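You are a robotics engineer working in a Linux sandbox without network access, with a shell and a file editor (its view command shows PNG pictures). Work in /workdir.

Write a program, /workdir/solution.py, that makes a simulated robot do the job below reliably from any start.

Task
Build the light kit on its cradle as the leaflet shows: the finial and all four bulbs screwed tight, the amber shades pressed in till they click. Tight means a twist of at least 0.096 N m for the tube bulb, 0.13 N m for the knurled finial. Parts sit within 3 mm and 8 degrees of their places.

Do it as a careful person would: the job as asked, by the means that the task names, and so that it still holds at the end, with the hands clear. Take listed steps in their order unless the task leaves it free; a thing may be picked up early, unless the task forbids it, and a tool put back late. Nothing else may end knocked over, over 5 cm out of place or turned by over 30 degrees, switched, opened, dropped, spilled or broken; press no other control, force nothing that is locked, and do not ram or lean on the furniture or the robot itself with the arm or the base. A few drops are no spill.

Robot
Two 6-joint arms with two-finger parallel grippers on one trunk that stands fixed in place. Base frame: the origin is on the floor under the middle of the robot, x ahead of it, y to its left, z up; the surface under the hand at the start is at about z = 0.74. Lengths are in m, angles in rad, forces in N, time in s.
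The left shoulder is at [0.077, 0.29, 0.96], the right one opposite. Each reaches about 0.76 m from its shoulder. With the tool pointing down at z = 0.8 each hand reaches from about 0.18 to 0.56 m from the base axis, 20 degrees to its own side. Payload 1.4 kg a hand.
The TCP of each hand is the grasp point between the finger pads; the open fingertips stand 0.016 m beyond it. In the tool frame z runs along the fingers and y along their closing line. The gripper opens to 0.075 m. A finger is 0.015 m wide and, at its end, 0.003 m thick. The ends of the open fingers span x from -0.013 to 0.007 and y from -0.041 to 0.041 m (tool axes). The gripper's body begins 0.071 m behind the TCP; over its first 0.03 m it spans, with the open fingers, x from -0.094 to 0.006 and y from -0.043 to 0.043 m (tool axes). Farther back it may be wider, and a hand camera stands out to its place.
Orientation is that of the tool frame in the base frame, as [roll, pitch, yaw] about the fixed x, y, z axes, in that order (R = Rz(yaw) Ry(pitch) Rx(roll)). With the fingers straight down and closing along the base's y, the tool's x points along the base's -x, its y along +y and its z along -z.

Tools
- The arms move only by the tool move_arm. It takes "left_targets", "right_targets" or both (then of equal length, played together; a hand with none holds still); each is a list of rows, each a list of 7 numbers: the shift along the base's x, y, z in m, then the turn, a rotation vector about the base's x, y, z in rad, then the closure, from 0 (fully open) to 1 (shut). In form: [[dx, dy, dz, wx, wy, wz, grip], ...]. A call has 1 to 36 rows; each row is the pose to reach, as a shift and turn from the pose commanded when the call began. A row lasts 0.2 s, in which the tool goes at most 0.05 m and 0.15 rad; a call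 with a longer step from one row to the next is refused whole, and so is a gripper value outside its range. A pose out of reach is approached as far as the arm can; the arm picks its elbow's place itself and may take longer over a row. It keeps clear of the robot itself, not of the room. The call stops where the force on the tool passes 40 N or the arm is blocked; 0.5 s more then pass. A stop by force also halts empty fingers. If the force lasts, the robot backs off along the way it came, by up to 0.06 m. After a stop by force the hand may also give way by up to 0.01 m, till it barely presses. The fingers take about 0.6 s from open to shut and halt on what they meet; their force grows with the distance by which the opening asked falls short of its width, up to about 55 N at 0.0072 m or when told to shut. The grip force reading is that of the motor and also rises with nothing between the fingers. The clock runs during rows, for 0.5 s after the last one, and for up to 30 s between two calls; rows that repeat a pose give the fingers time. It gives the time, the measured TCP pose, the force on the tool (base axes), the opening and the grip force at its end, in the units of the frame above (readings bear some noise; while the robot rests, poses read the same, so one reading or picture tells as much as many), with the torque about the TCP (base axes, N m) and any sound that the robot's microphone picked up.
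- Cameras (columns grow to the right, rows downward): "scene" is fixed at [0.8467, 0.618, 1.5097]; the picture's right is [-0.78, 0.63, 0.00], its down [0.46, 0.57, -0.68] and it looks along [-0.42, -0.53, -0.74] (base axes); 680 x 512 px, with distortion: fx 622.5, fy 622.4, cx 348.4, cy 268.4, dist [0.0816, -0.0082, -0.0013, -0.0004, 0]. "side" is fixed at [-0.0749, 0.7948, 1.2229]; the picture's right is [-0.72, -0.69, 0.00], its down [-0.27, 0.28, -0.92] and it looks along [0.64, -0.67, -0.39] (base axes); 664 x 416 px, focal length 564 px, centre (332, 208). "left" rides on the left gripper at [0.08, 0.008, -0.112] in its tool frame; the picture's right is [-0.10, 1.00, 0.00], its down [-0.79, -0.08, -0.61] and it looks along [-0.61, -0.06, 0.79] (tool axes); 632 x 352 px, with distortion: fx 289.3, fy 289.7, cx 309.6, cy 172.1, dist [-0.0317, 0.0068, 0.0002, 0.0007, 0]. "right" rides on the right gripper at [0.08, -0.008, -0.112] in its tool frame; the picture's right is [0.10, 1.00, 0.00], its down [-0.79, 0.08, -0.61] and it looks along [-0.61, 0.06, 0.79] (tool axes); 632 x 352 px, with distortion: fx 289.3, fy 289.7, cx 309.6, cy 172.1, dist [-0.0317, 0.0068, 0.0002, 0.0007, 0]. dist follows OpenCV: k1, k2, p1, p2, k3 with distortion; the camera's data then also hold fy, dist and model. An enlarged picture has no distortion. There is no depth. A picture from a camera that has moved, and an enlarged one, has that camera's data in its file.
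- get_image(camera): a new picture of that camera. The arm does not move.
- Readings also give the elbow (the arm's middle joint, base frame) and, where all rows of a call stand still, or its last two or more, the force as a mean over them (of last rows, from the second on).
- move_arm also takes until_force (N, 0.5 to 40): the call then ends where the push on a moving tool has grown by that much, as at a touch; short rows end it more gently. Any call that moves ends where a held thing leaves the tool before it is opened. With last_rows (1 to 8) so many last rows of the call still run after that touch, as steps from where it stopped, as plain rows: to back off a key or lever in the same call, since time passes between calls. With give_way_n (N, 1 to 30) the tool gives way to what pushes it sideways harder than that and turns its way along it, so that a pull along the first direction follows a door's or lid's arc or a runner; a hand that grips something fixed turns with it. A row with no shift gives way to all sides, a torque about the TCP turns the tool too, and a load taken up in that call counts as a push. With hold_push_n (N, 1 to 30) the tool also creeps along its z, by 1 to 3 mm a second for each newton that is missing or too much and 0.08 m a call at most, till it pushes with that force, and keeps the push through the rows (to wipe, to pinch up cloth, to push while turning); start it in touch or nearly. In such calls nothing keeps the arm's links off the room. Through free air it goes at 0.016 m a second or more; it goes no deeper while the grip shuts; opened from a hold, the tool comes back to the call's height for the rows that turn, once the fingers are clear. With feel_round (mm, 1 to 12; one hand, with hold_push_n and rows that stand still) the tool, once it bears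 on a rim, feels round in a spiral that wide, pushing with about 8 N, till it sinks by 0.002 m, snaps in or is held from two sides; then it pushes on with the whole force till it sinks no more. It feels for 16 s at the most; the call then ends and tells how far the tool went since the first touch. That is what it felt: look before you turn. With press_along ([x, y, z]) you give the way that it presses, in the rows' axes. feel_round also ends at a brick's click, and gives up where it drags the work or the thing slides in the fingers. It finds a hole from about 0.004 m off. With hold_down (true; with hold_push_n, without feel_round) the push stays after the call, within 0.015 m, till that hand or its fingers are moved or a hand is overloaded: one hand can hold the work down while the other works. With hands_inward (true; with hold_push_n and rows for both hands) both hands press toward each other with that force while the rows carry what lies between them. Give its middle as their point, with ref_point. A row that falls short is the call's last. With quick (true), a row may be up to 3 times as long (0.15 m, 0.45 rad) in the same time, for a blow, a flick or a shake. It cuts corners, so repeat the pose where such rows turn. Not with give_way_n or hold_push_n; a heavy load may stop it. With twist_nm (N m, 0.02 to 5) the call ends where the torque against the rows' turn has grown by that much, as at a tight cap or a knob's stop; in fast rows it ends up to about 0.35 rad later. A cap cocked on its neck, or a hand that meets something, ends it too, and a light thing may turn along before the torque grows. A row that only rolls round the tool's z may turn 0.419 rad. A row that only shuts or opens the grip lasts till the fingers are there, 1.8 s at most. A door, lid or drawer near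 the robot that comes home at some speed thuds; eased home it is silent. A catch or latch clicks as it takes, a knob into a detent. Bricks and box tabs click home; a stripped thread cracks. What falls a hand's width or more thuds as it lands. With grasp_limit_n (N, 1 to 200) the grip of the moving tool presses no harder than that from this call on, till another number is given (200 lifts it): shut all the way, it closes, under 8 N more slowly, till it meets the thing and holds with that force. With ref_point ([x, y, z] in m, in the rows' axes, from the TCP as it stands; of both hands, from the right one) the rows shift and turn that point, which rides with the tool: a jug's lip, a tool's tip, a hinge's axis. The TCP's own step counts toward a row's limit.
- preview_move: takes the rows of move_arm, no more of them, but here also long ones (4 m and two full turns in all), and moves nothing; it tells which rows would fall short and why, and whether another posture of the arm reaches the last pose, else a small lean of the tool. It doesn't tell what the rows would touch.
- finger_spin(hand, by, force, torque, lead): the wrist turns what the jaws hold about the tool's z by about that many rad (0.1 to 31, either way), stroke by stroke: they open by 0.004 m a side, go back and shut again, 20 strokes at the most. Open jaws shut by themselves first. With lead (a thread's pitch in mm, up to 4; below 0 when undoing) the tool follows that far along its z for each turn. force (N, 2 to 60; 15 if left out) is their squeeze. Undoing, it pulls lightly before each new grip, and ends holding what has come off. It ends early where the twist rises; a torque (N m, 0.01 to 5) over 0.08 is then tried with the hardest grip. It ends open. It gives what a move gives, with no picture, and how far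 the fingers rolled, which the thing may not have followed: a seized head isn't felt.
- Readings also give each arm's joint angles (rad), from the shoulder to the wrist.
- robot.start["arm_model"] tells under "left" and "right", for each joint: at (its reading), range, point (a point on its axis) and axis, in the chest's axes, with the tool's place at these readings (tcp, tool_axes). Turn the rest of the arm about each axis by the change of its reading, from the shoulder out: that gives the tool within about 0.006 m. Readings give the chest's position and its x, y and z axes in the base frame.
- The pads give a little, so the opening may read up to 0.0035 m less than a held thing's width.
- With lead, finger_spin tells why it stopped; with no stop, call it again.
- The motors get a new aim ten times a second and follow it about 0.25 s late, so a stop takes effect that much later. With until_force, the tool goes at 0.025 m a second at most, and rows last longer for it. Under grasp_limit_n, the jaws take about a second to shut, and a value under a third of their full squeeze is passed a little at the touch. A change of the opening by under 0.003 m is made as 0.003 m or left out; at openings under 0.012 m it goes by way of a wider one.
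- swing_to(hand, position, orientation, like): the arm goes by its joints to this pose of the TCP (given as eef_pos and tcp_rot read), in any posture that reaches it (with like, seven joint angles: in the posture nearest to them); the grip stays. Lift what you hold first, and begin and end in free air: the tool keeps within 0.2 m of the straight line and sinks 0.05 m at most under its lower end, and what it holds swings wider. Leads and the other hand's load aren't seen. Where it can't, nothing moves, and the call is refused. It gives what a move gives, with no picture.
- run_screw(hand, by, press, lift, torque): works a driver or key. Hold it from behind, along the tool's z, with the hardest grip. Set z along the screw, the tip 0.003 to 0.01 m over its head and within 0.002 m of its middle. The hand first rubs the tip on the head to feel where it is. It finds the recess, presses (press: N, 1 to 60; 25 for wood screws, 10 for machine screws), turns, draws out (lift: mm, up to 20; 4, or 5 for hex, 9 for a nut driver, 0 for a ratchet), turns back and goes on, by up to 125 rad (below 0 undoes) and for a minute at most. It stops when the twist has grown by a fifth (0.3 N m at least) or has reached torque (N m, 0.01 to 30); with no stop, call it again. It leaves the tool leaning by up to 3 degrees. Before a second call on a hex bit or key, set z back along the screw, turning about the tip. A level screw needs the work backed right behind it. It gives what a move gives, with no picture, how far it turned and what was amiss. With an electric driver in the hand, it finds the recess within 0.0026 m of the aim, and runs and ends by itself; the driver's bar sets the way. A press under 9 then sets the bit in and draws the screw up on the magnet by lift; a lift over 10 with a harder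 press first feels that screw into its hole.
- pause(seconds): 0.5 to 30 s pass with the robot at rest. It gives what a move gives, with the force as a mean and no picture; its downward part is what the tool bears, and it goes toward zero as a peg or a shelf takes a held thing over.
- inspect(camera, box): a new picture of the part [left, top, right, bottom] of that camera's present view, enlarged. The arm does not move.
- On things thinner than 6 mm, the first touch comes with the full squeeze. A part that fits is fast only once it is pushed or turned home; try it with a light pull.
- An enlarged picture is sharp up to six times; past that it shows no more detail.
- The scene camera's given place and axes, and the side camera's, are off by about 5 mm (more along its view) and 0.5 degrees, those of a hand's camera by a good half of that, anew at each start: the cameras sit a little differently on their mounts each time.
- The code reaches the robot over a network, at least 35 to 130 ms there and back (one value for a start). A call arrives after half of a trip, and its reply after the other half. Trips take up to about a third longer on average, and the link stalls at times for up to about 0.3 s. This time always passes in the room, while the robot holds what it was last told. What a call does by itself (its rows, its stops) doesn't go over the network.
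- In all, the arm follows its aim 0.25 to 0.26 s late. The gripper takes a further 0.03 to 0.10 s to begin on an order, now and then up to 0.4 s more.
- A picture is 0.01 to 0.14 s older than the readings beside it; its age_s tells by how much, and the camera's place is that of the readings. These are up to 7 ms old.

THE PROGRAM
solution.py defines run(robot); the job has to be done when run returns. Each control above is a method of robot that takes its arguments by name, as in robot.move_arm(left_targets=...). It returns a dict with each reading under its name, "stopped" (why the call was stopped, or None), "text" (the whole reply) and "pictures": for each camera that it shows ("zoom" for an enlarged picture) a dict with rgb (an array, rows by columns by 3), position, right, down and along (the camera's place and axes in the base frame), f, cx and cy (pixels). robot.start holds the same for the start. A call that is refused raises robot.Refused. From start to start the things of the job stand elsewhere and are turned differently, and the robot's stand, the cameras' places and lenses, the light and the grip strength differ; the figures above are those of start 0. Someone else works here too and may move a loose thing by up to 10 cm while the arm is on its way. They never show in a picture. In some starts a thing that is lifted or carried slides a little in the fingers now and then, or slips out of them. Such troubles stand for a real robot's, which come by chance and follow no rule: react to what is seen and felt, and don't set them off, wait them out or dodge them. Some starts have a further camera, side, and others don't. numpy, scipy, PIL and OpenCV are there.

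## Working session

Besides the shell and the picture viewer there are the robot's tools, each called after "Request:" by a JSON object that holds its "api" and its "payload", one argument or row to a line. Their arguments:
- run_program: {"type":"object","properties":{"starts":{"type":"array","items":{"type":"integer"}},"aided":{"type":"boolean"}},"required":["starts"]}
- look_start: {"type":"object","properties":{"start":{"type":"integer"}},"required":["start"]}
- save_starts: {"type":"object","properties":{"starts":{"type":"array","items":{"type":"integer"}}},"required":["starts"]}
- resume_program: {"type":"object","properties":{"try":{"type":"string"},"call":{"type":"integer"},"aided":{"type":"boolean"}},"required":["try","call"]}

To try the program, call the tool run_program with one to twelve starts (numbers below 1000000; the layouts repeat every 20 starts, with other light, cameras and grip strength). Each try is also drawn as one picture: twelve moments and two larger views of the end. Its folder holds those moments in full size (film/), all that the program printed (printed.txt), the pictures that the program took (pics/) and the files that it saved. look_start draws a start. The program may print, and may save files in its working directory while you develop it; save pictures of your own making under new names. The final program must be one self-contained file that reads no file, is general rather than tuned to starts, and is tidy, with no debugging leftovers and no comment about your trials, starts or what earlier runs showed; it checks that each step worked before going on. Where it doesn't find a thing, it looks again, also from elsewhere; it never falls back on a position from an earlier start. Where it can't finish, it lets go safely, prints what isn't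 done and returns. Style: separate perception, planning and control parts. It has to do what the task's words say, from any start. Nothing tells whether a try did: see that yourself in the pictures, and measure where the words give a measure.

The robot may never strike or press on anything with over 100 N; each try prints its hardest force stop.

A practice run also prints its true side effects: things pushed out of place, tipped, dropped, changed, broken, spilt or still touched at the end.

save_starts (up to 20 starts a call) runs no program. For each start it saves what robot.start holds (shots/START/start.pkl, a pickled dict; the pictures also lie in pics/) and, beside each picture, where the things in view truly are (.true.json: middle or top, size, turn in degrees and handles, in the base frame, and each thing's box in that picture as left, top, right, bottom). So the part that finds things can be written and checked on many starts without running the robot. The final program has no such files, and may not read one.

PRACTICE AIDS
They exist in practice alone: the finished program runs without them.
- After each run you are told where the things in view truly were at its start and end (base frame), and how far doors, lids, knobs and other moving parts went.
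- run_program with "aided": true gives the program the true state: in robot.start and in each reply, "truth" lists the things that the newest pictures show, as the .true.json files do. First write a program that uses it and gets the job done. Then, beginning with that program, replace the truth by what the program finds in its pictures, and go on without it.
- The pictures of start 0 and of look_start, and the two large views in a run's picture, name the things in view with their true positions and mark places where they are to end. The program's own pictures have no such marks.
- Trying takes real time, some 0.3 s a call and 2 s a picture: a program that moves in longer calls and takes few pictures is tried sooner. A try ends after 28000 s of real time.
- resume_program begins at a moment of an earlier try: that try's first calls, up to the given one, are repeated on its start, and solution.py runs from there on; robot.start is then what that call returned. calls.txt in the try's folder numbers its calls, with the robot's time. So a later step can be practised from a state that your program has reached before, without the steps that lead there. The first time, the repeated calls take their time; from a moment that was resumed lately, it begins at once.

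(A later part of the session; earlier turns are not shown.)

```bash
cd /workdir; cat dev/s1_base.py dev/s2_models.py
```

```text
"""Builds the four-lamp light kit on its cradle.

Order of the leaflet: centre cap, neck, finial, shade cups, sleeves, bulbs, shades.

The file has these parts: geometry, models of the things, perception, planning,
control, and the job itself. Lengths are in m and angles in rad, unless a name
or a docstring says mm or degrees. A pose is a 4 x 4 matrix.
"""
import itertools
from dataclasses import dataclass

import cv2
import numpy as np
from scipy.linalg import block_diag
from scipy.spatial import ConvexHull
from scipy.spatial.transform import Rotation

# ============================================================================
# Geometry
# ============================================================================

MM = 0.001
DEG = np.pi / 180
UP = np.array([0.0, 0.0, 1.0])


def norm(v):
    return np.linalg.norm(v, axis=-1)


def unit(v):
    return v / np.maximum(norm(v), 1e-12)[..., None]


def turn(rotvec):
    return Rotation.from_rotvec(rotvec).as_matrix()


def rotvec(R):
    return Rotation.from_matrix(R).as_rotvec()


def pose(R=np.eye(3), p=(0, 0, 0)):
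    T = np.zeros(np.broadcast_shapes(np.shape(R)[:-2], np.shape(p)[:-1]) + (4, 4))
    T[..., :3, :3], T[..., :3, 3], T[..., 3, 3] = R, p, 1
    return T


def inv(T):
    return pose(T[:3, :3].T, -T[:3, :3].T @ T[:3, 3])


def carry(T, points):
    """The points as pose T places them; a stack of poses gives a stack of results."""
    points = np.asarray(points)
    origin = T[..., :3, 3] if points.ndim == 1 else T[..., None, :3, 3]
    return points @ np.swapaxes(T[..., :3, :3], -1, -2) + origin


def shifted(T, by):
    return pose(T[..., :3, :3], T[..., :3, 3] + by)


def moved(T, twist):
    """T shifted by twist[:3] and turned about its own origin by twist[3:]."""
    return pose(turn(twist[3:]) @ T[:3, :3], T[:3, 3] + twist[:3])


def gap(A, B):
    """The twist that takes pose A to pose B."""
    return np.r_[B[:3, 3] - A[:3, 3], rotvec(B[:3, :3] @ A[:3, :3].T)]


def hinge(point, by):
    """The motion that turns about a point by a rotation vector."""
    R = turn(by)
    return pose(R, point - R @ point)


def between(a, b):
    """The shortest rotation vector that takes direction a to direction b."""
    axis = np.cross(a, b)
    return unit(axis) * np.arctan2(norm(axis), a @ b)


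def angle_about(axis, a, b):
    """The angle by which direction a has to turn about an axis to face like b."""
    return np.arctan2((axis * np.cross(a, b)).sum(-1), (a * b).sum(-1) - (a * axis).sum(-1) * (b * axis).sum(-1))


def twist_map(R, origin):
    """Turns a twist about `origin`, given in the axes R, into one about the world's origin."""
    return np.block([[R, np.cross(origin, R.T).T], [np.zeros((3, 3)), R]])


def nearest_rotation(M):
    u, _, vt = np.linalg.svd(M)
    return u @ vt


def hand_axes(yaw, lean):
    """Tool axes with a level closing line; the fingers lean from straight down toward yaw."""
    return turn(np.multiply.outer(yaw, UP)) @ turn([0, -lean, 0]) @ np.diag([-1.0, 1.0, -1.0])


# ============================================================================
# Models of the things
# ============================================================================

COLOURS = {name: np.array(rgb, float) for name, rgb in dict(
    cream=(235, 230, 185), white=(240, 240, 228), black=(50, 50, 45), brass=(225, 175, 65),
    wood=(165, 115, 60), amber=(200, 125, 40), board=(62, 86, 115), table=(235, 208, 145),
    hole=(70, 65, 45), grey=(170, 165, 145), rim=(330, 260, 90)).items()}


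class Shape:
    """A solid of revolution about z.

    Each row is (radius, height, colour) in mm; the rows go from below up the
    outside, and a row's colour holds until the next row.
    """

    def __init__(self, *rows, clear=False, rounded=False):
        self.clear, self.rounded = clear, rounded
        self.paint = np.array([COLOURS[row[2]] for row in rows[:-1]])
        self.set_profile(np.array([row[:2] for row in rows], float) * MM)

    def set_profile(self, profile):
        self.r, self.z = profile.T
        step = np.diff(profile, axis=0)
        self.normal = unit(step[:, ::-1] * (1, -1))
        self.rise = np.where(np.abs(step[:, 1]) < 1e-5, 1e-5, step[:, 1])
        self.slope = step[:, 0] / self.rise
        self.radius, self.height = self.r.max(), self.z.max()
        before, after = np.roll(self.normal, 1, axis=0), self.normal
        self.crease = ((before * after).sum(1) < np.cos(36 * DEG)) & (not self.rounded) | \
                      (np.roll(self.paint, 1, axis=0) != self.paint).any(1)

    def contour(self, eye, spacing):
        """Points and tangents of the outline and the creases, as seen from the point eye."""
        far, bearing = np.hypot(*eye[:2]), np.arctan2(eye[1], eye[0])
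        out = []
        for i, (nr, nz) in enumerate(self.normal):
            r, z = self.r[i], self.z[i]
            if r > MM:
                count = max(10, int(2 * np.pi * r / spacing))
                a = np.arange(count) * 2 * np.pi / count
                seen = [n[0] * (far * np.cos(a) - r) + n[1] * (eye[2] - z) > 0 for n in self.normal[[i - 1, i]]]
                a = a[seen[0] | seen[1] if self.crease[i] else seen[0] ^ seen[1]] + bearing
                c, s = np.cos(a), np.sin(a)
                out.append(np.c_[r * c, r * s, z + 0 * a, -s, c, 0 * a, i + 0 * a])
            grazing = (r - nz * (eye[2] - z) / nr) / far if nr > 0.05 else 2
            if abs(grazing) < 1:
                dr, dz = self.r[i + 1] - r, self.z[i + 1] - z
                count = max(1, round(np.hypot(dr, dz) / spacing))
                f = (np.arange(count) + 0.5) / count
                for a in bearing + np.arccos(grazing) * np.array([-1, 1]):
                    way = np.array([dr * np.cos(a), dr * np.sin(a), dz])
                    points = (r * np.cos(a), r * np.sin(a), z) + f[:, None] * way
                    out.append(np.c_[points, np.tile(unit(way), (count, 1)), i + f])
        out = np.vstack(out)
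        self.last = out[:, 6]  # DEV
        return out[:, :3], out[:, 3:6]

    def crossings(self, eye, rays):
        """Distance at which each ray enters through each band of the profile (inf: it doesn't)."""
        r_eye = self.r[:-1] + self.slope * (eye[2] - self.z[:-1])
        widen = rays[:, 2:] * self.slope
        a = (rays[:, :2] ** 2).sum(1)[:, None] - widen ** 2
        b = (rays[:, :2] @ eye[:2])[:, None] - r_eye * widen
        disc = b * b - a * (eye[:2] @ eye[:2] - r_eye ** 2)
        t = (-b - np.sign(self.rise) * np.sqrt(np.abs(disc))) / a
        share = (eye[2] + t * rays[:, 2:] - self.z[:-1]) / self.rise
        return np.where((disc > 0) & (share >= 0) & (share <= 1) & (t > 0), t, np.inf)


SHAPES = dict(
    cap=Shape((4.5, 0, "cream"), (28, 0, "grey"), (28, 8, "cream"), (23, 12.3, "cream"), (12, 13.8, "cream"),
              (4.5, 14, "hole"), (4.5, 0, None)),
    neck=Shape((4.5, 0, "black"), (9, 0, "black"), (9, 22, "black"), (4.5, 22, "black"), (4.5, 0, None)),
    finial=Shape((0, 0, "brass"), (9.2, 0, "brass"), (11, 2.5, "brass"), (11, 14, "brass"), (9.5, 17, "brass"),
                 (5, 20, "brass"), (6.2, 24, "brass"), (3.9, 29.1, "brass"), (0, 30.9, None), rounded=True),
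    cup=Shape((10.9, 0, "brass"), (29, 0, "brass"), (29, 12.8, "brass"), (27.6, 12.8, "brass"), (27.6, 2, "brass"),
              (10.9, 2, "brass"), (10.9, 0, None)),
    sleeve=Shape((10.7, 0, "white"), (13, 0, "white"), (13, 34, "white"), (10.7, 34, "grey"), (10.7, 0, None)),
    bulb=Shape((0, 0, "grey"), (7, 0, "grey"), (7, 14, "white"), (9.6, 18.5, "white"), (14.5, 25.5, "white"),
               (16, 31.4, "white"), (16, 62.2, "white"), (14.5, 69.2, "white"), (9.2, 74.6, "white"),
               (5, 76.2, "white"), (0, 76.4, None)),
    shade=Shape((24.2, 0, "amber"), (25.3, 0, "amber"), (25.3, 11.5, "amber"), (29.4, 21.5, "amber"),
                (29.4, 100, "rim"), (26.5, 100, "amber"), (26.5, 21.5, "amber"), (24.2, 11.5, "amber"),
                (24.2, 0, None), clear=True),
    holder=Shape((7.7, 0, "wood"), (14, 0, "wood"), (14, 18, "wood"), (7.7, 18, "wood"), (7.7, 0, None)),
    body=Shape((0, 0, "cream"), (57, 0, "cream"), (57, 3.8, "cream"), (56, 5, "cream"), (56, 32, "cream"),
               (53, 42, "cream"), (47.7, 46.5, "cream"), (42, 49.8, "cream"), (25, 51.5, "cream"), (0, 52, None)),
    stud=Shape((0, 52, "brass"), (3.9, 52, "brass"), (3.9, 95.8, "brass"), (1.7, 97.5, "brass"), (0, 97.5, None), rounded=True),
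    socket=Shape((0, 0, "wood"), (12, 0, "wood"), (12, 42, "cream"), (21, 42, "grey"), (21, 46, "cream"),
                 (10, 46, "black"), (10, 81.6, "black"), (8.9, 83.8, "black"), (7.8, 83.8, "brass"),
                 (7.8, 65.5, "brass"), (0, 65.5, None)),
)

# The kit's own frame lies on the board under the stud; x points away from the board's lettering.
SOCKET_SPOTS = 0.105 * np.sqrt(0.5) * np.array([[1, -1, 0], [1, 1, 0], [-1, -1, 0], [-1, 1, 0]])
BOARD = np.array([[-0.195, -0.359], [0.124, -0.359], [0.124, 0.359], [-0.195, 0.359]])

# A finger, in tool axes, with y counted outward from its gripping face.
FINGER_BLOCKS = [np.array(block) * MM for block in (
    [(x, y, z) for x, z, thick in ((7, 16, 3), (-9, 16, 3), (7, -16, 9), (-36, -16, 9)) for y in (0, thick)],
    [(x, y, z) for x, z, thick in ((7, -16, 9), (-36, -16, 9), (7, -52, 25), (-70, -52, 25),
                                   (7, -70, 26), (-94, -70, 26)) for y in (0, thick)])]
PALM_BLOCK = np.array(list(itertools.product((-94, 7), (-50, 50), (-101, -63)))) * MM
# Its straight edges that the hand camera sees: two ends, and a point on the finger's side of the edge.
FINGER_EDGES = np.array([[(5.6, 3.67, 10.2), (5.7, 7.82, -12.5), (0, 2, -10)],
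                         [(5.9, 10.8, -19.6), (5.7, 23.5, -49.5), (0, 5, -30)],
                         [(-7.8, -0.28, 12.7), (-41.4, 1.31, -24.2), (0, 4, -20)],
                         [(6.51, 0.87, 13.7), (6.65, 2.43, 14.34), (0, 2, 0)]]) * MM


def on_finger(points, side, opening):
    return points * (1, side, 1) + (0, side * opening / 2, 0)



class Linkage:
    """The six joints of an arm, in the base frame: a swing, three parallel hinges, and two at the wrist."""
    JOINTS = [0, 1, 3, 4, 5, 6]
    WEIGHTS = (15.0, 10.0, 4.0, 8.0)    # N: upper arm, forearm, wrist, hand

    def __init__(self, model, chest):
        self.rest, self.range = (np.array(model[key], float)[self.JOINTS] for key in ("at", "range"))
        self.points = carry(chest, np.array(model["point"])[self.JOINTS])
        self.axes = unit(np.array(model["axis"], float)[self.JOINTS]) @ chest[:3, :3].T
        self.home = chest @ pose(nearest_rotation(np.array(model["tool_axes"]).T), model["tcp"])
        self.wrist = self.points[5] + self.axes[5] * ((self.points[4] - self.points[5]) @ self.axes[5])

    def forward(self, angles):
        """The tool's pose, and a point and the direction of each joint's axis."""
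        T, points, axes = np.eye(4), [], []
        for point, axis, angle in zip(self.points, self.axes, angles - self.rest):
            points.append(carry(T, point))
            axes.append(T[:3, :3] @ axis)
            T = T @ hinge(point, axis * angle)
        return T @ self.home, np.array(points), np.array(axes)

    def loads(self, angles):
        """The torque that the arm's own weight puts on each joint."""
        tool, p, axes = self.forward(angles)
        centres = np.array([(p[1] + p[2]) / 2, (p[2] + p[3]) / 2, p[4], carry(tool, (-0.044, 0, -0.11))])
        moments = np.cross(centres - p[:, None], -UP) * np.array(self.WEIGHTS)[:, None]
        borne = np.array([1, 2, 3, 5]) >= np.arange(6)[:, None]
        return ((moments * borne[..., None]).sum(1) * axes).sum(1)

    def inverse(self, tools):
        """Joint angles for a stack of tool poses, and how far the elbow is bent (0: out of reach)."""
        p, a = self.points, self.axes
        motion = tools @ inv(self.home)
        swing = angle_about(a[0], self.wrist - p[0], carry(motion, self.wrist) - p[0])
        motion = hinge(p[0], -swing[:, None] * a[0]) @ motion
        finger_way = motion[:, :3, :3] @ a[5]
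        pitch = angle_about(a[1], a[5], finger_way)
        tilt = turn(pitch[:, None] * a[1])
        side = angle_about(tilt @ a[4], tilt @ a[5], finger_way)
        roll = angle_about(finger_way, tilt @ a[4], motion[:, :3, :3] @ a[4])
        span = carry(motion, self.wrist) - tilt @ (self.wrist - p[3]) - p[1]
        upper, fore = p[2] - p[1], p[3] - p[2]
        bend = np.arccos(np.clip((norm(span) ** 2 - upper @ upper - fore @ fore) / (2 * norm(upper) * norm(fore)), -1, 1))
        elbow = bend - angle_about(a[1], upper, fore)
        lift = angle_about(a[1], upper + turn(elbow[:, None] * a[1]) @ fore, span)
        return self.rest + np.c_[swing, lift, elbow, pitch - lift - elbow, side, roll], bend
```

```bash
cd /workdir; cat dev/s3_vision.py
```

```text
# ============================================================================
# Perception: pictures and outlines
# ============================================================================


class View:
    """One picture with its lens; `pose` is that of the camera (x right, y down, z along)."""

    def __init__(self, picture):
        self.rgb = np.asarray(picture["rgb"], np.float32)
        self.smooth = cv2.GaussianBlur(self.rgb, (0, 0), 0.8)
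        self.size = np.array(self.rgb.shape[1::-1])
        self.f = np.array([picture["f"], picture.get("fy") or picture["f"]])
        self.centre = np.array([picture["cx"], picture["cy"]]) - PIXEL_ORIGIN
        dist = picture.get("dist")
        self.dist = np.zeros(5) if dist is None else np.asarray(dist, float)
        axes = np.array([picture["right"], picture["down"], picture["along"]], float).T
        self.pose = pose(nearest_rotation(axes), picture["position"])

    @property
    def eye(self):
        return self.pose[:3, 3]

    def local(self, points):
        return (points - self.eye) @ self.pose[:3, :3]

    def project(self, points):
        """Pixels of points; what lies behind or far beside the camera falls far outside."""
        p = self.local(np.asarray(points))
        x, y = np.clip(p[..., 0] / np.maximum(p[..., 2], 1e-6), -2, 2), np.clip(p[..., 1] / np.maximum(p[..., 2], 1e-6), -2, 2)
        k1, k2, p1, p2, k3 = self.dist
        r2 = x * x + y * y
        scale = 1 + r2 * (k1 + r2 * (k2 + r2 * k3))
        return np.stack([x * scale + 2 * p1 * x * y + p2 * (r2 + 2 * x * x),
                         y * scale + 2 * p2 * x * y + p1 * (r2 + 2 * y * y)], -1) * self.f + self.centre

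    def rays(self, pixels):
        flat = ((np.asarray(pixels, float) - self.centre) / self.f).reshape(-1, 1, 2)
        if self.dist.any():
            flat = cv2.undistortPoints(flat, np.eye(3), self.dist)
        return unit(np.c_[flat[:, 0], np.ones(len(flat))]) @ self.pose[:3, :3].T

    def inside(self, pixels, margin=3):
        return ((pixels > margin) & (pixels < self.size - 1 - margin)).all(-1)

    def colours(self, pixels):
        """Interpolated colours at an array of pixels (rows x columns x 2)."""
        return cv2.remap(self.smooth, pixels.astype(np.float32), None, cv2.INTER_LINEAR,
                         borderMode=cv2.BORDER_REPLICATE)

    def pull(self, points, normals):
        """How many pixels each point goes along its picture normal per metre along the base's axes."""
        base = self.project(points)
        return np.stack([((self.project(points + 1e-5 * axis) - base) * normals).sum(1) / 1e-5
                         for axis in np.eye(3)], 1)


PIXEL_ORIGIN = 0.5


class Solid:
    """A shape at a pose."""

    def __init__(self, kind, at):
        self.kind, self.shape, self.pose = kind, SHAPES[kind], at

    @property
    def foot(self):
        return self.pose[:3, 3]

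    @property
    def axis(self):
        return self.pose[:3, 2]

    @property
    def middle(self):
        return self.foot + self.axis * self.shape.height / 2

    @property
    def bound(self):
        return np.hypot(self.shape.radius, self.shape.height / 2)

    @property
    def points(self):
        """Points on the rings of its profile."""
        around = np.arange(16) * np.pi / 8
        return carry(self.pose, np.vstack([np.c_[r * np.cos(around), r * np.sin(around), z + 0 * around]
                                           for r, z in zip(self.shape.r, self.shape.z)]))

    def contour(self, view, spacing):
        """Outline points and tangents, about `spacing` pixels apart."""
        step = spacing * norm(self.middle - view.eye) / view.f[0]
        points, tangents = self.shape.contour(carry(inv(self.pose), view.eye), step)
        return carry(self.pose, points), tangents @ self.pose[:3, :3].T

    def trace(self, eye, rays):
        """Where rays enter the solid: their indices, distances (per band) and the colours met first."""
        to_middle = self.middle - eye
        near = np.flatnonzero(to_middle @ to_middle - np.maximum(rays @ to_middle, 0) ** 2 < self.bound ** 2)
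        start, ways = carry(inv(self.pose), eye), rays[near] @ self.pose[:3, :3]
        t = self.shape.crossings(start, ways)
        hit = np.isfinite(t).any(1)
        near, ways, t = near[hit], ways[hit], t[hit]
        band = t.argmin(1)
        outward = unit((start + ways * t.min(1)[:, None]) * (1, 1, 0))
        normal = self.shape.normal[band]
        facing_up = normal[:, 0] * (outward @ self.pose[2, :3]) + normal[:, 1] * self.pose[2, 2]
        return near, t, self.shape.paint[band] * (0.62 + 0.38 * facing_up)[:, None]


class Board:
    """The blue board that carries the cradle; its pose is that of the kit."""
    kind = "board"

    def __init__(self, at):
        self.pose = at

    def contour(self, view, spacing):
        points, tangents = [], []
        for a, b in zip(BOARD, np.roll(BOARD, -1, axis=0)):
            share = np.linspace(0.02, 0.98, int(norm(b - a) / 0.012))[:, None]
            points.append(np.c_[a + share * (b - a), 0 * share])
            tangents.append(np.tile(np.r_[unit(b - a), 0], (len(share), 1)))
        return carry(self.pose, np.vstack(points)), np.vstack(tangents) @ self.pose[:3, :3].T

    def covers(self, points, margin=0.0):
        local = carry(inv(self.pose), points)[..., :2]
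        return ((local > BOARD.min(0) - margin) & (local < BOARD.max(0) + margin)).all(-1)


def paint_rays(eye, rays, solids, board):
    """Distance to the first opaque solid, the colour to expect and whether that colour is known."""
    t = (board.pose[2, 3] - eye[2]) / np.minimum(rays[:, 2], -1e-6)
    ground = eye + rays * t[:, None]
    colour = np.where(board.covers(ground)[:, None], COLOURS["board"], COLOURS["table"])
    known, depth = board.covers(ground, 0.02), np.full(len(rays), np.inf)
    for solid in sorted(solids, key=lambda s: s.shape.clear):
        index, t, paint = solid.trace(eye, rays)
        if solid.shape.clear:
            kept = 0.5 ** (t < depth[index, None]).sum(1)[:, None]
            colour[index] = colour[index] * kept + (paint + COLOURS["amber"]) / 2 * (1 - kept)
        else:
            front = t.min(1, initial=np.inf) < depth[index]
            index = index[front]
            depth[index], colour[index], known[index] = t[front].min(1, initial=np.inf), paint[front], True
    return depth, colour, known


def hand_cover(tool, opening, margin=1.5 * MM):
    """A function that tells which points a hand at pose `tool` hides from a view."""
    blocks = [PALM_BLOCK] + [on_finger(b, side, opening) for b in FINGER_BLOCKS for side in (-1, 1)]
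    faces = [ConvexHull(block).equations for block in blocks]

    def hidden(view, points):
        eye, points = carry(inv(tool), view.eye), carry(inv(tool), points)
        covered = np.zeros(len(points), bool)
        for face in faces:
            outside, rate = face[:, :3] @ eye + face[:, 3] - margin, (points - eye) @ face[:, :3].T
            t = -outside / np.where(rate == 0, 1e-12, rate)
            covered |= np.where(rate < 0, t, 0).max(1) < np.where(rate >= 0, t, 1).min(1).clip(max=1)
        return covered

    return hidden


@dataclass
class Outline:
    """Visible edge points of some bodies in one view."""
    owner: np.ndarray       # index of the body
    points: np.ndarray
    pixels: np.ndarray
    normals: np.ndarray     # in the picture
    step: np.ndarray        # expected change of colour along the normal
    known: np.ndarray       # whether that change can be foreseen

    def __getitem__(self, keep):
        return Outline(*(value[keep] for value in vars(self).values()))

    def __len__(self):
        return len(self.owner)


def predict_outline(view, bodies, solids, board, hidden=None, spacing=6.0):
    """The edges of `bodies` that neither `solids` nor the function `hidden` cover up."""
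    owner, points, tangents = [np.zeros(0, int)], [np.zeros((0, 3))], [np.zeros((0, 3))]
    tags = [np.zeros(0)]  # DEV
    for index, body in enumerate(bodies):
        if isinstance(body, Solid):
            reach = 1.5 * body.bound * view.f[0] / max(view.local(body.middle)[2], 0.01)
            if not view.inside(view.project(body.middle), -reach):
                continue
        p, t = body.contour(view, spacing)
        owner.append(np.full(len(p), index))
        points.append(p)
        tangents.append(t)
        tags.append(body.shape.last if isinstance(body, Solid) else np.zeros(len(p)))  # DEV
    owner, points, tangents = np.concatenate(owner), np.vstack(points), np.vstack(tangents)
    pixels = view.project(points)
    along = (view.project(points + 1e-4 * tangents) - pixels) * norm(points - view.eye)[:, None] / (1e-4 * view.f[0])
    keep = view.inside(pixels) & (norm(along) > 0.15)
    if hidden is not None:
        keep[keep] = ~hidden(view, points[keep])
    owner, points, pixels, normals = owner[keep], points[keep], pixels[keep], unit(along[keep])[:, ::-1] * (1, -1)
    if not len(owner):
        return Outline(owner, points, pixels, normals, points, owner > 0)
    rays = view.rays(np.vstack([pixels, pixels - 1.5 * normals, pixels + 1.5 * normals]))
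    depth, colour, known = (x.reshape(3, len(owner), *x.shape[1:]) for x in paint_rays(view.eye, rays, solids, board))
    outline = Outline(owner, points, pixels, normals, colour[2] - colour[1], known[1] & known[2])
    good = (depth[0] > norm(points - view.eye) - 2 * MM) & (norm(outline.step) > 35)
    predict_outline.tags = np.concatenate(tags)[keep][good]  # DEV
    return outline[good]


def finger_outline(view, tool, opening):
    """The straight edges of the dark fingers of a hand at pose `tool`."""
    points, tangents, within = [], [], []
    for side, (index, count) in itertools.product((-1, 1), enumerate((12, 14, 16 * (opening > 0.04), 3))):
        a, b, inner = carry(tool, on_finger(FINGER_EDGES[index], side, opening))
        points += list(np.linspace(a, b, count))
        tangents += [unit(b - a)] * count
        within += [inner] * count
    points, count = np.array(points), len(points)
    pixels = view.project(points)
    normals = unit(view.project(points + 1e-4 * np.array(tangents)) - pixels)[:, ::-1] * (1, -1)
    normals *= np.sign(((pixels - view.project(within)) * normals).sum(1))[:, None]
    outline = Outline(np.zeros(count, int), points, pixels, normals, np.ones((count, 3)), np.ones(count, bool))
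    return outline[view.inside(pixels)]


def edge_strength(view, outline, reach):
    """How like the expected edge the picture is at whole-pixel offsets -reach..reach along the normals."""
    offsets = np.arange(-reach - 1, reach + 2)
    line = outline.pixels[:, None] + offsets[:, None] * outline.normals[:, None]
    side = 1.5 * (outline.normals[:, ::-1] * (-1, 1))[:, None]
    colours = (view.colours(line - side) + view.colours(line) + view.colours(line + side)) / 3
    change = (colours[:, 2:] - colours[:, :-2]) / 2
    signed = (change * unit(outline.step)[:, None]).sum(2)
    return np.where(outline.known[:, None], signed - 0.5 * np.sqrt(np.maximum(norm(change) ** 2 - signed ** 2, 0)),
                    0.7 * norm(change))


def find_edges(view, outline, reach):
    """Offset along the normal to the best edge within each point's reach, and a weight from 0 (none) to 1."""
    widest = int(np.ceil(reach.max()))
    strength = edge_strength(view, outline, widest + 1)
    before, here, after = strength[:, :-2], strength[:, 1:-1], strength[:, 2:]
    offsets = np.arange(-widest, widest + 1)
    share = np.abs(offsets) / np.ceil(reach)[:, None]
    merit = ((here >= before) & (here > after) & (share <= 1)) * np.sqrt(np.maximum(here, 0)) * np.exp(-share ** 2)
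    best = np.arange(len(outline)), merit.argmax(1)
    a, b, c = before[best], here[best], after[best]
    offset = offsets[best[1]] + np.clip(0.5 * (a - c) / np.minimum(a - 2 * b + c, -1e-6), -0.5, 0.5)
    return offset, np.clip((b - 2.5) / 6, 0, 1) * (merit[best] > 0)


def best_shift(view, outline, doubt):
    """The shift in the picture that lays the outline best on edges; `doubt` is the shift's covariance in pixels."""
    gx, gy = (cv2.Sobel(view.smooth, cv2.CV_32F, *d, scale=1 / 8) for d in ((1, 0), (0, 1)))
    reach = int(min(3 * np.sqrt(doubt.diagonal().max()) + 2, 0.25 * view.size[0]))
    stride = max(1, reach // 25)
    pad = ((reach, reach), (reach, reach), (0, 0))
    gx, gy = (np.pad(cv2.blur(g, (stride + 1, stride + 1)) * (stride + 1) ** 0.5, pad) for g in (gx, gy))
    total = 0
    for k in np.linspace(0, len(outline) - 1, min(len(outline), 500)).astype(int):
        u, v = np.round(outline.pixels[k]).astype(int)
        window = np.s_[v:v + 2 * reach + 1:stride, u:u + 2 * reach + 1:stride]
        change = gx[window] * outline.normals[k, 0] + gy[window] * outline.normals[k, 1]
        total = total + np.clip(change @ unit(outline.step[k]) if outline.known[k] else 0.5 * norm(change), -4, 8)
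    shifts = np.stack(np.meshgrid(*[np.arange(-reach, reach + 1, stride)] * 2), -1).reshape(-1, 2)
    unlikely = ((shifts @ np.linalg.inv(doubt + np.eye(2) * stride ** 2)) * shifts).sum(1)
    return shifts[np.argmax(total.ravel() * np.exp(-unlikely / 30))]
```

```bash
cd /workdir; cat dev/s4_belief.py
```

```text
# ============================================================================
# Perception: what the program believes about the kit, the parts and the arms
# ============================================================================
# All poses from here on are in the kit's frame, in which the board's top is z = 0.


def spread(shift_mm, turn_degrees):
    """Standard deviations of a pose; each argument is one number or three."""
    return np.r_[np.broadcast_to(shift_mm, 3) * MM, np.broadcast_to(turn_degrees, 3) * DEG]


class Belief:
    """The joint covariance of small corrections to a set of frames."""

    def __init__(self):
        self.frames, self.cov = [], np.zeros((0, 0))

    def enrol(self, frame, sigma):
        self.frames.append(frame)
        self.cov = block_diag(self.cov, np.diag(np.square(sigma)))
        return np.arange(len(self.cov) - len(sigma), len(self.cov))

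    def fade(self, slot, sigma, kept=0.0):
        """Forgets all but the share `kept` of what is known about some corrections."""
        self.cov[slot] *= kept
        self.cov[:, slot] *= kept
        self.loosen(slot, sigma * np.sqrt(1 - kept ** 2))

    def loosen(self, slot, sigma):
        self.cov[slot, slot] += np.square(sigma)

    def refresh(self):
        for frame in self.frames:
            frame.refresh()

    def correct(self, step):
        for frame in self.frames:
            frame.correct(step[frame.slot])
            frame.refresh()


class Frame:
    """An uncertain pose within a parent frame; its corrections turn it about the point `pivot`."""

    def __init__(self, belief, parent, local, sigma, pivot=(0, 0, 0)):
        self.belief, self.parent, self.local, self.pivot = belief, parent, local, pivot
        self.slot = belief.enrol(self, sigma)
        self.refresh()

    @property
    def above(self):
        return np.eye(4) if self.parent is None else self.parent.pose

    def refresh(self):
        self.pose = self.above @ self.local

    def correct(self, step):
        self.local = shifted(hinge(carry(self.local, self.pivot), step[3:]) @ self.local, step[:3])

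    def own_twists(self):
        return twist_map(self.above[:3, :3], carry(self.pose, self.pivot))

    def twists(self):
        """How the frame moves with each of the belief's corrections."""
        result = np.zeros((6, len(self.belief.cov))) if self.parent is None else self.parent.twists()
        result[:, self.slot] = self.own_twists()
        return result

    def put(self, at, sigma, parent=None, pivot=(0, 0, 0)):
        """Starts afresh from the pose `at`."""
        self.parent, self.pivot = parent, pivot
        self.local = inv(self.above) @ at
        self.belief.fade(self.slot, sigma)
        self.belief.refresh()


class Thing(Frame, Solid):
    """A solid whose pose is estimated. `support` is the share of its outline that the last look confirmed."""

    def __init__(self, belief, kind, at, sigma):
        Solid.__init__(self, kind, at)
        Frame.__init__(self, belief, None, at, sigma)
        self.support = np.nan


class BoardFrame(Frame, Board):
    """The board, which may lie a little off its usual place under the kit."""


class Joints(Frame):
    """The tool's pose as the motors read it, corrected for each joint's offset, sag, play and drift."""
    PLAY = 0.004
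    DRIFT = np.array([1.0, 1.0, 1.0, 2.0, 2.0, 2.0]) * 0.001
    SAG = np.array([0, 0, 0, 0.012, 0.025, 0])

    def __init__(self, belief, parent, linkage):
        self.linkage, self.angles, self.slack = linkage, linkage.rest, np.zeros(6)
        self.reading, self.terms = linkage.home, np.zeros((4, 6))
        self.terms[1] = self.SAG
        self.factors = np.array([np.ones(6), linkage.loads(self.angles), self.slack, np.ones(6)])
        sigma = np.r_[np.full(6, 0.025), 0.002 + self.SAG / 2, np.full(6, 0.002), self.DRIFT]
        super().__init__(belief, parent, linkage.home, sigma)

    @property
    def errors(self):
        return (self.factors * self.terms).sum(0)

    def read(self, angles, reading):
        travel, self.angles, self.reading = angles - self.angles, angles, reading
        self.slack = np.clip(self.slack + 2 * travel / self.PLAY, -1, 1)
        self.factors[1:3] = self.linkage.loads(angles), self.slack
        kept = 0.97 * np.exp(-np.abs(travel).sum())
        self.terms[3] *= kept
        self.belief.fade(self.slot[-6:], self.DRIFT, kept)
        self.belief.refresh()

    def refresh(self):
        true, self.points, self.axes = self.linkage.forward(self.angles + self.errors)
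        self.local = true @ inv(self.linkage.forward(self.angles)[0]) @ self.reading
        super().refresh()

    def correct(self, step):
        self.terms += step.reshape(4, 6)

    def own_twists(self):
        screws = twist_map(self.above[:3, :3], self.above[:3, 3]) @ np.c_[np.cross(self.points, self.axes), self.axes].T
        return np.hstack([screws * factor for factor in self.factors])


def read_tool(reply, name):
    return pose(Rotation.from_euler("xyz", reply[name + "_tcp_rot"]).as_matrix(), reply[name + "_eef_pos"])


class Arm:
    """Where an arm's fingers and its camera truly are."""

    def __init__(self, belief, base, name, start):
        chest = pose(nearest_rotation(np.array(start["chest axes"]).T), start["chest position"])
        self.name, self.linkage = name, Linkage(start["arm_model"][name], chest)
        self.given_mount = inv(read_tool(start, name)) @ View(start["pictures"][name]).pose
        self.foot = Frame(belief, base, np.eye(4), spread(5, 0.9), self.linkage.points[0])
        self.joints = Joints(belief, self.foot, self.linkage)
        self.tool = Frame(belief, self.joints, np.eye(4), spread(3, 2.5))
        self.camera = Frame(belief, self.tool, self.given_mount, spread(4, 0.3))
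        self.read(start)

    def read(self, reply):
        self.opening = reply[self.name + "_grip_width"]
        self.joints.read(np.array(reply[self.name + "_joint angles"])[Linkage.JOINTS], read_tool(reply, self.name))

    def read_view(self, view):
        self.joints.read(self.joints.angles, view.pose @ inv(self.given_mount))

    @property
    def shoulder(self):
        return carry(self.foot.pose, self.linkage.points[0])

    def angles_for(self, tools):
        """The joint readings at a stack of true tool poses, leaving out sag; and the elbow's bend."""
        angles, bend = self.linkage.inverse(inv(self.foot.pose) @ tools @ inv(self.tool.local))
        return angles - self.joints.terms[0], bend - self.joints.terms[0, 2]

    def readings_for(self, tools):
        """The tool's readings at a stack of true tool poses."""
        readings = []
        for tool, angles in zip(tools, self.angles_for(tools)[0]):
            sag = self.joints.terms[1] * self.linkage.loads(angles)
            error = self.linkage.forward(angles + self.joints.terms[0])[0] @ inv(self.linkage.forward(angles - sag)[0])
            readings.append(inv(self.foot.pose @ error) @ tool @ inv(self.tool.local))
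        return readings


@dataclass
class Sight:
    """A view, the frame of its camera, some bodies, and a function that predicts their outline in it."""
    view: View
    camera: Frame
    bodies: list
    predict: callable


def match_outline(sight, cov, narrowing):
    """Finds the edges near one sight's outline.

    Gives, for each body seen: the body, its twists against the camera, the information
    matrix and vector about that twist, and how well each of its points was confirmed.
    """
    view = sight.view
    view.pose = sight.camera.pose
    outline = sight.predict(view)
    if not len(outline):
        return []
    pull = view.pull(outline.points, outline.normals)
    lever, f = np.c_[pull, np.cross(outline.points, pull)], view.f[0]
    twists = {k: sight.bodies[k].twists() - sight.camera.twists() for k in np.unique(outline.owner)}
    doubt = np.zeros(len(outline))
    for k, twist in twists.items():
        own = outline.owner == k
        doubt[own] = np.sqrt(((lever[own] @ (twist @ cov @ twist.T)) * lever[own]).sum(1))
    tolerance = 1 + 0.2 * MM * norm(pull)
    reach = np.maximum(np.minimum(3 * doubt, 0.048 * f) * narrowing, 2 * tolerance)
    offset, weight = find_edges(view, outline, np.minimum(reach, 16))
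    confirmed = np.minimum(2 * weight, 1) * (np.abs(offset) < reach / 2)
    weight = 0.4 * weight * (reach <= 16) / (1 + (4 * offset / reach) ** 2)
    matches = []
    for k, twist in twists.items():
        own = outline.owner == k
        weighted = lever[own].T * weight[own] * np.clip(5 * confirmed[own].mean() - 0.75, 0, 1)
        middle = outline.points[own].mean(0)
        misfit = twist_map(np.eye(3), middle) @ np.c_[np.diag(spread(0.12, 0.2)), np.r_[0.003 * (middle - view.eye), 0, 0, 0]]
        soften = np.linalg.inv(np.eye(6) + weighted @ lever[own] @ misfit @ misfit.T)
        matches.append((sight.bodies[k], twist, soften @ weighted @ lever[own], soften @ weighted @ offset[own],
                        confirmed[own]))
    return matches


def fit(belief, sights, rounds=8):
    """Corrects the belief till the outlines lie on the pictures' edges; tells how well each body was confirmed."""
    prior, total = np.linalg.inv(belief.cov), np.zeros(len(belief.cov))
    for narrowing in np.geomspace(1, 0.1, rounds):
        information, vector, confirmed = prior.copy(), -prior @ total, {}
        for sight in sights:
            for body, twist, matrix, pull, marks in match_outline(sight, belief.cov, narrowing):
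                used = np.flatnonzero(twist.any(0))
                information[np.ix_(used, used)] += twist[:, used].T @ matrix @ twist[:, used]
                vector += twist.T @ pull
                confirmed[body] = np.r_[confirmed.get(body, []), marks]
        step = np.linalg.solve(information, vector)
        belief.correct(step)
        total += step
    cov = np.linalg.inv(information)
    belief.cov = (cov + cov.T) / 2
    return confirmed


def snap(belief, sight):
    """Where the outline's place in the picture is too uncertain for `fit`, moves it as a whole onto the best edges.

    The sight's first body stands for all of them.
    """
    view = sight.view
    view.pose = sight.camera.pose
    outline = sight.predict(view)
    if len(outline) < 15:
        return
    point = outline.points[norm(outline.pixels - outline.pixels.mean(0)).argmin()]
    pull = view.pull(np.array([point, point]), np.eye(2))
    lever = np.c_[pull, np.cross(point, pull)] @ (sight.bodies[0].twists() - sight.camera.twists())
    doubt = lever @ belief.cov @ lever.T
    if np.trace(doubt) > 3 ** 2:
        belief.correct(belief.cov @ lever.T @ np.linalg.solve(doubt + np.eye(2), best_shift(view, outline, doubt)))


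class Scene:
    """The kit, its parts and the two arms, kept up to date from readings and pictures."""
    FIXED = spread(0.05, 0.05)
    STANDING = spread((2, 2, 0.1), 0.1)

    def __init__(self, robot, kit):
        """`kit` is a first guess at the kit's pose in the robot's base frame."""
        self.robot, self.belief = robot, Belief()
        self.base = Frame(self.belief, None, inv(kit), spread((12, 12, 4), (0.3, 0.3, 2)), kit[:3, 3])
        self.arms = {name: Arm(self.belief, self.base, name, robot.start) for name in ("left", "right")}
        self.board = BoardFrame(self.belief, None, np.eye(4), spread((0.5, 0.5, 0.05), (0.02, 0.02, 0.1)))
        self.things = []
        for kind, spot in [("body", 0 * UP), ("stud", 0 * UP)] + [("socket", spot) for spot in SOCKET_SPOTS]:
            self.add(kind, pose(p=spot), self.FIXED)

    def add(self, kind, at, sigma):
        self.things.append(Thing(self.belief, kind, at, sigma))
        return self.things[-1]

    def read(self, reply):
        for arm in self.arms.values():
            arm.read(reply)

    def hidden(self, view, points):
        return np.any([hand_cover(arm.tool.pose, arm.opening)(view, points) for arm in self.arms.values()], 0)

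    def picture(self, arm, box=None):
        reply = self.robot.get_image(camera=arm.name) if box is None else \
            self.robot.inspect(camera=arm.name, box=[int(side) for side in box])
        view = View(next(iter(reply["pictures"].values())))
        view.call = self.robot.calls  # DEV
        arm.read_view(view)
        view.pose = arm.camera.pose
        return view

    def close_up(self, arm, view, points):
        """An enlarged picture of the part of `view` that shows some points."""
        pixels = view.project(points)
        half = np.clip((np.ptp(pixels, axis=0) / view.size).max() * 0.7, 0.1, 0.5) * view.size
        middle = np.clip((pixels.min(0) + pixels.max(0)) / 2, half, view.size - half)
        return self.picture(arm, np.r_[middle - half, middle + half])

    def sight(self, arm, view, bodies):
        return Sight(view, arm.camera, bodies,
                     lambda seen: predict_outline(seen, bodies, self.things, self.board, self.hidden))

    def look(self, arm, part=None):
        """Takes a picture, and an enlarged one of a part; tells what share of all outlines they confirm."""
        views = [self.picture(arm)]
        snap(self.belief, self.sight(arm, views[0], [self.board] + self.things))
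        if part is not None:
            snap(self.belief, self.sight(arm, views[0], [part]))
            views.append(self.close_up(arm, views[0], part.points))
        sights = [self.sight(arm, view, [self.board] + self.things) for view in views]
        confirmed = fit(self.belief, sights)
        for thing in self.things:
            marks = confirmed.get(thing, [])
            thing.support = np.mean(marks) if len(marks) >= 15 else np.nan
        DEV.looked(self, arm, sights, confirmed)  # DEV
        return np.concatenate([[0.0], *confirmed.values()]).mean()

    def look_at_fingers(self, arm):
        """Finds out more about where the hand's camera sits against its fingers."""
        view = self.picture(arm)
        tips = carry(arm.tool.pose, np.array([(0, -45, 16), (0, 45, 16), (-35, 0, -24)]) * MM)
        sights = [Sight(seen, arm.camera, [arm.tool], lambda v: finger_outline(v, arm.tool.pose, arm.opening))
                  for seen in (view, self.close_up(arm, view, tips))]
        confirmed = fit(self.belief, sights)
        DEV.looked(self, arm, sights, confirmed)  # DEV
```

```bash
cd /workdir; cat dev/s5_plan.py dev/s6_control.py
```

```text
# ============================================================================
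# Planning
# ============================================================================


@dataclass
class Grip:
    """How a kind of part is held."""
    heights: tuple      # mm above its foot at which the pads may meet it, the best first
    floor: float        # mm above its foot under which the fingers stay
    force: float        # N


GRIPS = dict(cap=Grip((5,), 1.5, 20), neck=Grip((13,), 3, 15), finial=Grip((9,), 1.5, 20), cup=Grip((8,), 1.5, 15),
             sleeve=Grip((26,), 15, 12), bulb=Grip((48,), 25, 15), shade=Grip((82, 65), 30, 20))
FINGER_ROOM = 7 * MM
TABLE = -9 * MM


def grasp_pose(kind, height, yaw, lean):
    """The tool's pose about an upright part whose foot is at the origin."""
    axes = hand_axes(yaw, lean)
    tip_drop = (16 * np.cos(lean) + 7 * abs(np.sin(lean))) * MM
    along_pad = max(0.0, (GRIPS[kind].floor * MM + tip_drop - height) / np.cos(lean))
    return pose(axes, UP * height - axes[..., 2] * along_pad)


def open_width(kind):
    return min(2 * (SHAPES[kind].radius + FINGER_ROOM), 0.075)


def wire_points(corners, spacing):
    """Points along the lines between all pairs of corners."""
    return np.vstack([np.linspace(a, b, 2 + int(norm(b - a) / spacing)) for a, b in itertools.combinations(corners, 2)])


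def hand_points(opening):
    """Points that stand for the hand, its camera and the wrist, in tool axes."""
    fingers = [wire_points(on_finger(block, side, opening), spacing * MM)
               for block, spacing in zip(FINGER_BLOCKS, (6, 15)) for side in (-1, 1)]
    camera = np.array(list(itertools.product((66, 102), (-24, 24), (-134, -98)))) * MM
    stick = np.array(list(itertools.product((-10, 70), (-14, 14), (-108,)))) * MM
    rail = np.array(list(itertools.product((-80, 7), (-70, 70), (-70,)))) * MM
    return np.vstack(fingers + [wire_points(corners, 12 * MM) for corners in (camera, stick, rail)])


class Relief:
    """How high things stand over each spot of the table, with their sides pushed out by a margin."""
    CORNER, CELLS = np.array([-0.55, -0.85]), (900, 1700)

    def __init__(self, solids, margin):
        x, y = (self.CORNER[k] + np.arange(self.CELLS[k]) * MM for k in (0, 1))
        self.top = np.full(self.CELLS, TABLE, np.float32)
        (near, right), (far, left) = BOARD.min(0) - margin, BOARD.max(0) + margin
        self.top[np.ix_((x > near) & (x < far), (y > right) & (y < left))] = 0
        self.top[:, (y < right - 0.04) | (y > left + 0.08)] = 0.04
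        leaflet = x - (BOARD[:, 0].max() + 0.015 - margin)
        self.top = np.maximum(self.top, np.where(leaflet > 0, np.minimum(0.02 + 2.5 * leaflet, 0.3), TABLE)[:, None],
                              dtype=np.float32)
        discs = []
        for solid in solids:
            r, z = solid.shape.r, solid.shape.z
            share = np.linspace(0, len(r) - 1, 1 + (len(r) - 1) * (1 if solid.axis[2] > 0.99 else 6))
            for radius, height in zip(*(np.interp(share, np.arange(len(r)), values) for values in (r, z))):
                centre = solid.foot + solid.axis * height
                discs.append((centre[2] + radius * norm(solid.axis[:2]), *centre[:2], radius + margin))
        for top, *centre, radius in sorted(discs):
            cv2.circle(self.top, self.cell(np.array(centre))[::-1].tolist(), round(radius / MM), top, -1)

    def cell(self, spots):
        return np.clip(np.round((spots - self.CORNER) / MM).astype(int), 0, np.array(self.CELLS) - 1)

    def headroom(self, tools, points):
        """How far each of a stack of tool poses could sink before one of its points met something."""
        placed = carry(tools, points)
        cell = self.cell(placed[..., :2])
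        return (placed[..., 2] - self.top[cell[..., 0], cell[..., 1]]).min(-1)


def joint_room(arm, tools):
    """How far, in rad, the arm stays from its limits and from a stretched elbow at each of a stack of poses."""
    angles, bend = arm.angles_for(tools)
    low, high = arm.linkage.range.T
    return np.minimum(np.minimum(angles - low, high - angles).min(1), (bend - 0.4) / 2)


YAWS = np.arange(-160, 161, 5) * DEG
LEANS = np.arange(0, 56, 5) * DEG
HOVER = 20 * MM


class Site:
    """A spot at which a part is taken or set down, with what stands round it."""

    def __init__(self, kind, foot, rise, solids):
        """`rise` is how far the hand has to go up to get clear of the spot."""
        self.kind, self.foot, self.rise = kind, foot, rise
        solids = solids + [Solid(kind, pose(p=foot))]
        self.tight, self.wide = Relief(solids, 3 * MM), Relief(solids, 10 * MM)
        self.points = hand_points(open_width(kind))
        self.bulk = self.points[self.points[:, 2] < -0.045]

    def costs(self, arm, height, lean):
        """What it costs to work here at each of YAWS; inf where the hand doesn't fit or the arm doesn't reach."""
        tools = shifted(grasp_pose(self.kind, height, YAWS, lean), self.foot)
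        room = np.minimum(joint_room(arm, tools), joint_room(arm, shifted(tools, UP * self.rise)))
        cost = np.full(len(YAWS), np.inf)
        ok = np.flatnonzero(room > 0.08)
        if len(ok):
            tools, outward = tools[ok], self.foot - arm.shoulder
            fits = (self.tight.headroom(tools, self.points) > 0.5 * MM) & (self.tight.headroom(tools, self.bulk) > 4 * MM)
            cramped = np.clip(1 - self.wide.headroom(tools, self.bulk) / (10 * MM), 0, 1)
            cost[ok] = np.where(fits, cramped + 5 * np.maximum(0.25 - room[ok], 0)
                                + 0.3 * (YAWS[ok] - np.arctan2(outward[1], outward[0])) ** 2, np.inf)
        return cost


def widest_sweep(costs):
    """The ends, as yaws, of the longest run of yaws that can all be used."""
    runs = [list(run) for usable, run in itertools.groupby(range(len(YAWS)), lambda k: costs[k] < np.inf) if usable]
    run = max(runs, key=len, default=[0])
    return YAWS[run[0]], YAWS[run[-1]]


@dataclass
class Transfer:
    """How one arm takes a part and sets it down."""
    cost: float
    arm: Arm
    height: float
    lean: float
    take_yaw: float
    put_yaw: float
    sweep: tuple


def plan_transfer(arms, source, target, screwed=False):
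    """The best way for one of the arms to bring a part from one site to another, or None."""
    best = None
    for arm, (rank, height), lean in itertools.product(arms, enumerate(GRIPS[source.kind].heights), LEANS):
        put = target.costs(arm, height * MM, lean)
        if put.min() == np.inf:
            continue
        take, sweep = source.costs(arm, height * MM, lean), widest_sweep(put)
        cost = take.min() + put.min() + 0.3 * rank + 1.5 * lean ** 2
        if screwed:
            cost += 1.5 / (sweep[1] - sweep[0]) if sweep[1] - sweep[0] > 35 * DEG else np.inf
        if cost < (best.cost if best else np.inf):
            best = Transfer(cost, arm, height * MM, lean, YAWS[take.argmin()], YAWS[put.argmin()], sweep)
    return best


def yaw_of(tool):
    return np.arctan2(-tool[0, 1], tool[1, 1])


def blend(start, goal, shares):
    """Poses between two others; the yaw never passes through the backward direction."""
    yaws = yaw_of(start), yaw_of(goal)
    a, b = (turn(-yaw * UP) @ T[:3, :3] for yaw, T in zip(yaws, (start, goal)))
    shares = np.asarray(shares)[:, None]
    axes = turn((yaws[0] + shares * (yaws[1] - yaws[0])) * UP) @ turn(shares * rotvec(b @ a.T)) @ a
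    return pose(axes, start[:3, 3] + shares * (goal[:3, 3] - start[:3, 3]))


def plan_route(start, goal, points, solids):
    """Poses that lead straight up from `start`, in a low arch over everything, and straight down to `goal`."""
    shares = np.linspace(0, 1, 60)
    route = blend(start, goal, shares)
    needed = route[:, 2, 3] + np.maximum(15 * MM - Relief(solids, 15 * MM).headroom(route, points), 0)
    corners = np.vstack([np.c_[shares, needed], (0.5, -10)])
    arch = np.sort(ConvexHull(corners).vertices)[:-1]
    route[:, 2, 3] = np.interp(shares, *corners[arch].T)
    return np.concatenate([[start], route, [goal]])


def pace(route, speed, turning):
    """Poses along a route, one for each row: at most `speed` m and `turning` rad apart, slower at its ends."""
    steps = np.array([gap(a, b) for a, b in zip(route, route[1:])])
    clock = np.r_[0, np.cumsum(np.maximum(norm(steps[:, :3]) / speed, norm(steps[:, 3:]) / turning) + 1e-9)]
    rows = np.arange(int(np.ceil(clock[-1] + 1.5 * min(clock[-1] / 2, 1) ** 2)))
    pushes = np.minimum(np.minimum(rows + 1.5, rows[::-1] + 1.5) / 3, 1)
    times = np.cumsum(pushes) / pushes.sum() * clock[-1]
    index = np.minimum(np.searchsorted(clock, times) - 1, len(steps) - 1)
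    return np.array([moved(route[k], steps[k] * (t - clock[k]) / (clock[k + 1] - clock[k])) for k, t in zip(index, times)])


# ============================================================================
# Control
# ============================================================================


class Hand:
    """Moves one hand to true poses in the kit's frame."""

    def __init__(self, robot, scene, name):
        self.robot, self.scene, self.name, self.arm = robot, scene, name, scene.arms[name]
        self.closure, self.part, self.reply = 0.0, None, robot.start

    @property
    def pose(self):
        return self.arm.tool.pose

    @property
    def force(self):
        """The force on the tool in the kit's axes."""
        reading = self.reply.get(self.name + "_mean force", self.reply[self.name + "_contact_force"])
        return self.scene.base.pose[:3, :3] @ reading

    def send(self, shifts, **options):
        """Plays rows of six numbers with the present grip; tells why they were stopped, or None."""
        rows = [[*map(float, shift), self.closure] for shift in shifts]
        self.reply = self.robot.move_arm(**{self.name + "_targets": rows}, **options)
        self.scene.read(self.reply)
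        DEV.moved(self, rows, options)  # DEV
        return self.reply["stopped"]

    def follow(self, poses, **options):
        """Goes through poses, one a row; tells why it was stopped, or None."""
        readings = self.arm.readings_for(np.concatenate([[self.pose], poses]))
        for first in range(0, len(poses), 36):
            stop = self.send([gap(readings[first], T) for T in readings[first + 1:first + 37]], **options)
            if stop:
                return stop
        return None

    def glide(self, goal, speed=0.015, **options):
        """Goes straight to a pose."""
        return self.follow(pace([self.pose, goal], speed, 0.1), **options)

    def travel(self, goal):
        """Goes to a pose over everything that stands in between."""
        points = hand_points(self.arm.opening)
        if self.part:
            points = np.vstack([points, carry(inv(self.pose), self.part.points)])
        others = [thing for thing in self.scene.things if thing is not self.part]
        return self.follow(pace(plan_route(self.pose, goal, points, others), 0.03, 0.12))

    def settle(self, goal, sideways=1.5 * MM, upward=2 * MM, tries=6):
        """Corrects the soft arm's place till it is near enough to a pose."""
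        for _ in range(tries):
            error = gap(self.pose, goal)
            if norm(error[:2]) < sideways and abs(error[2]) < upward and norm(error[3:]) < 1 * DEG:
                return True
            self.glide(goal)
        return False

    def wait(self, rows=2, **options):
        return self.send(np.zeros((rows, 6)), **options)

    def open(self, width):
        self.closure = float(np.clip(1 - width / 0.075, 0, 1))
        self.wait(1)

    def squeeze(self, force):
        self.closure = 1.0
        self.wait(1, grasp_limit_n=force)
```

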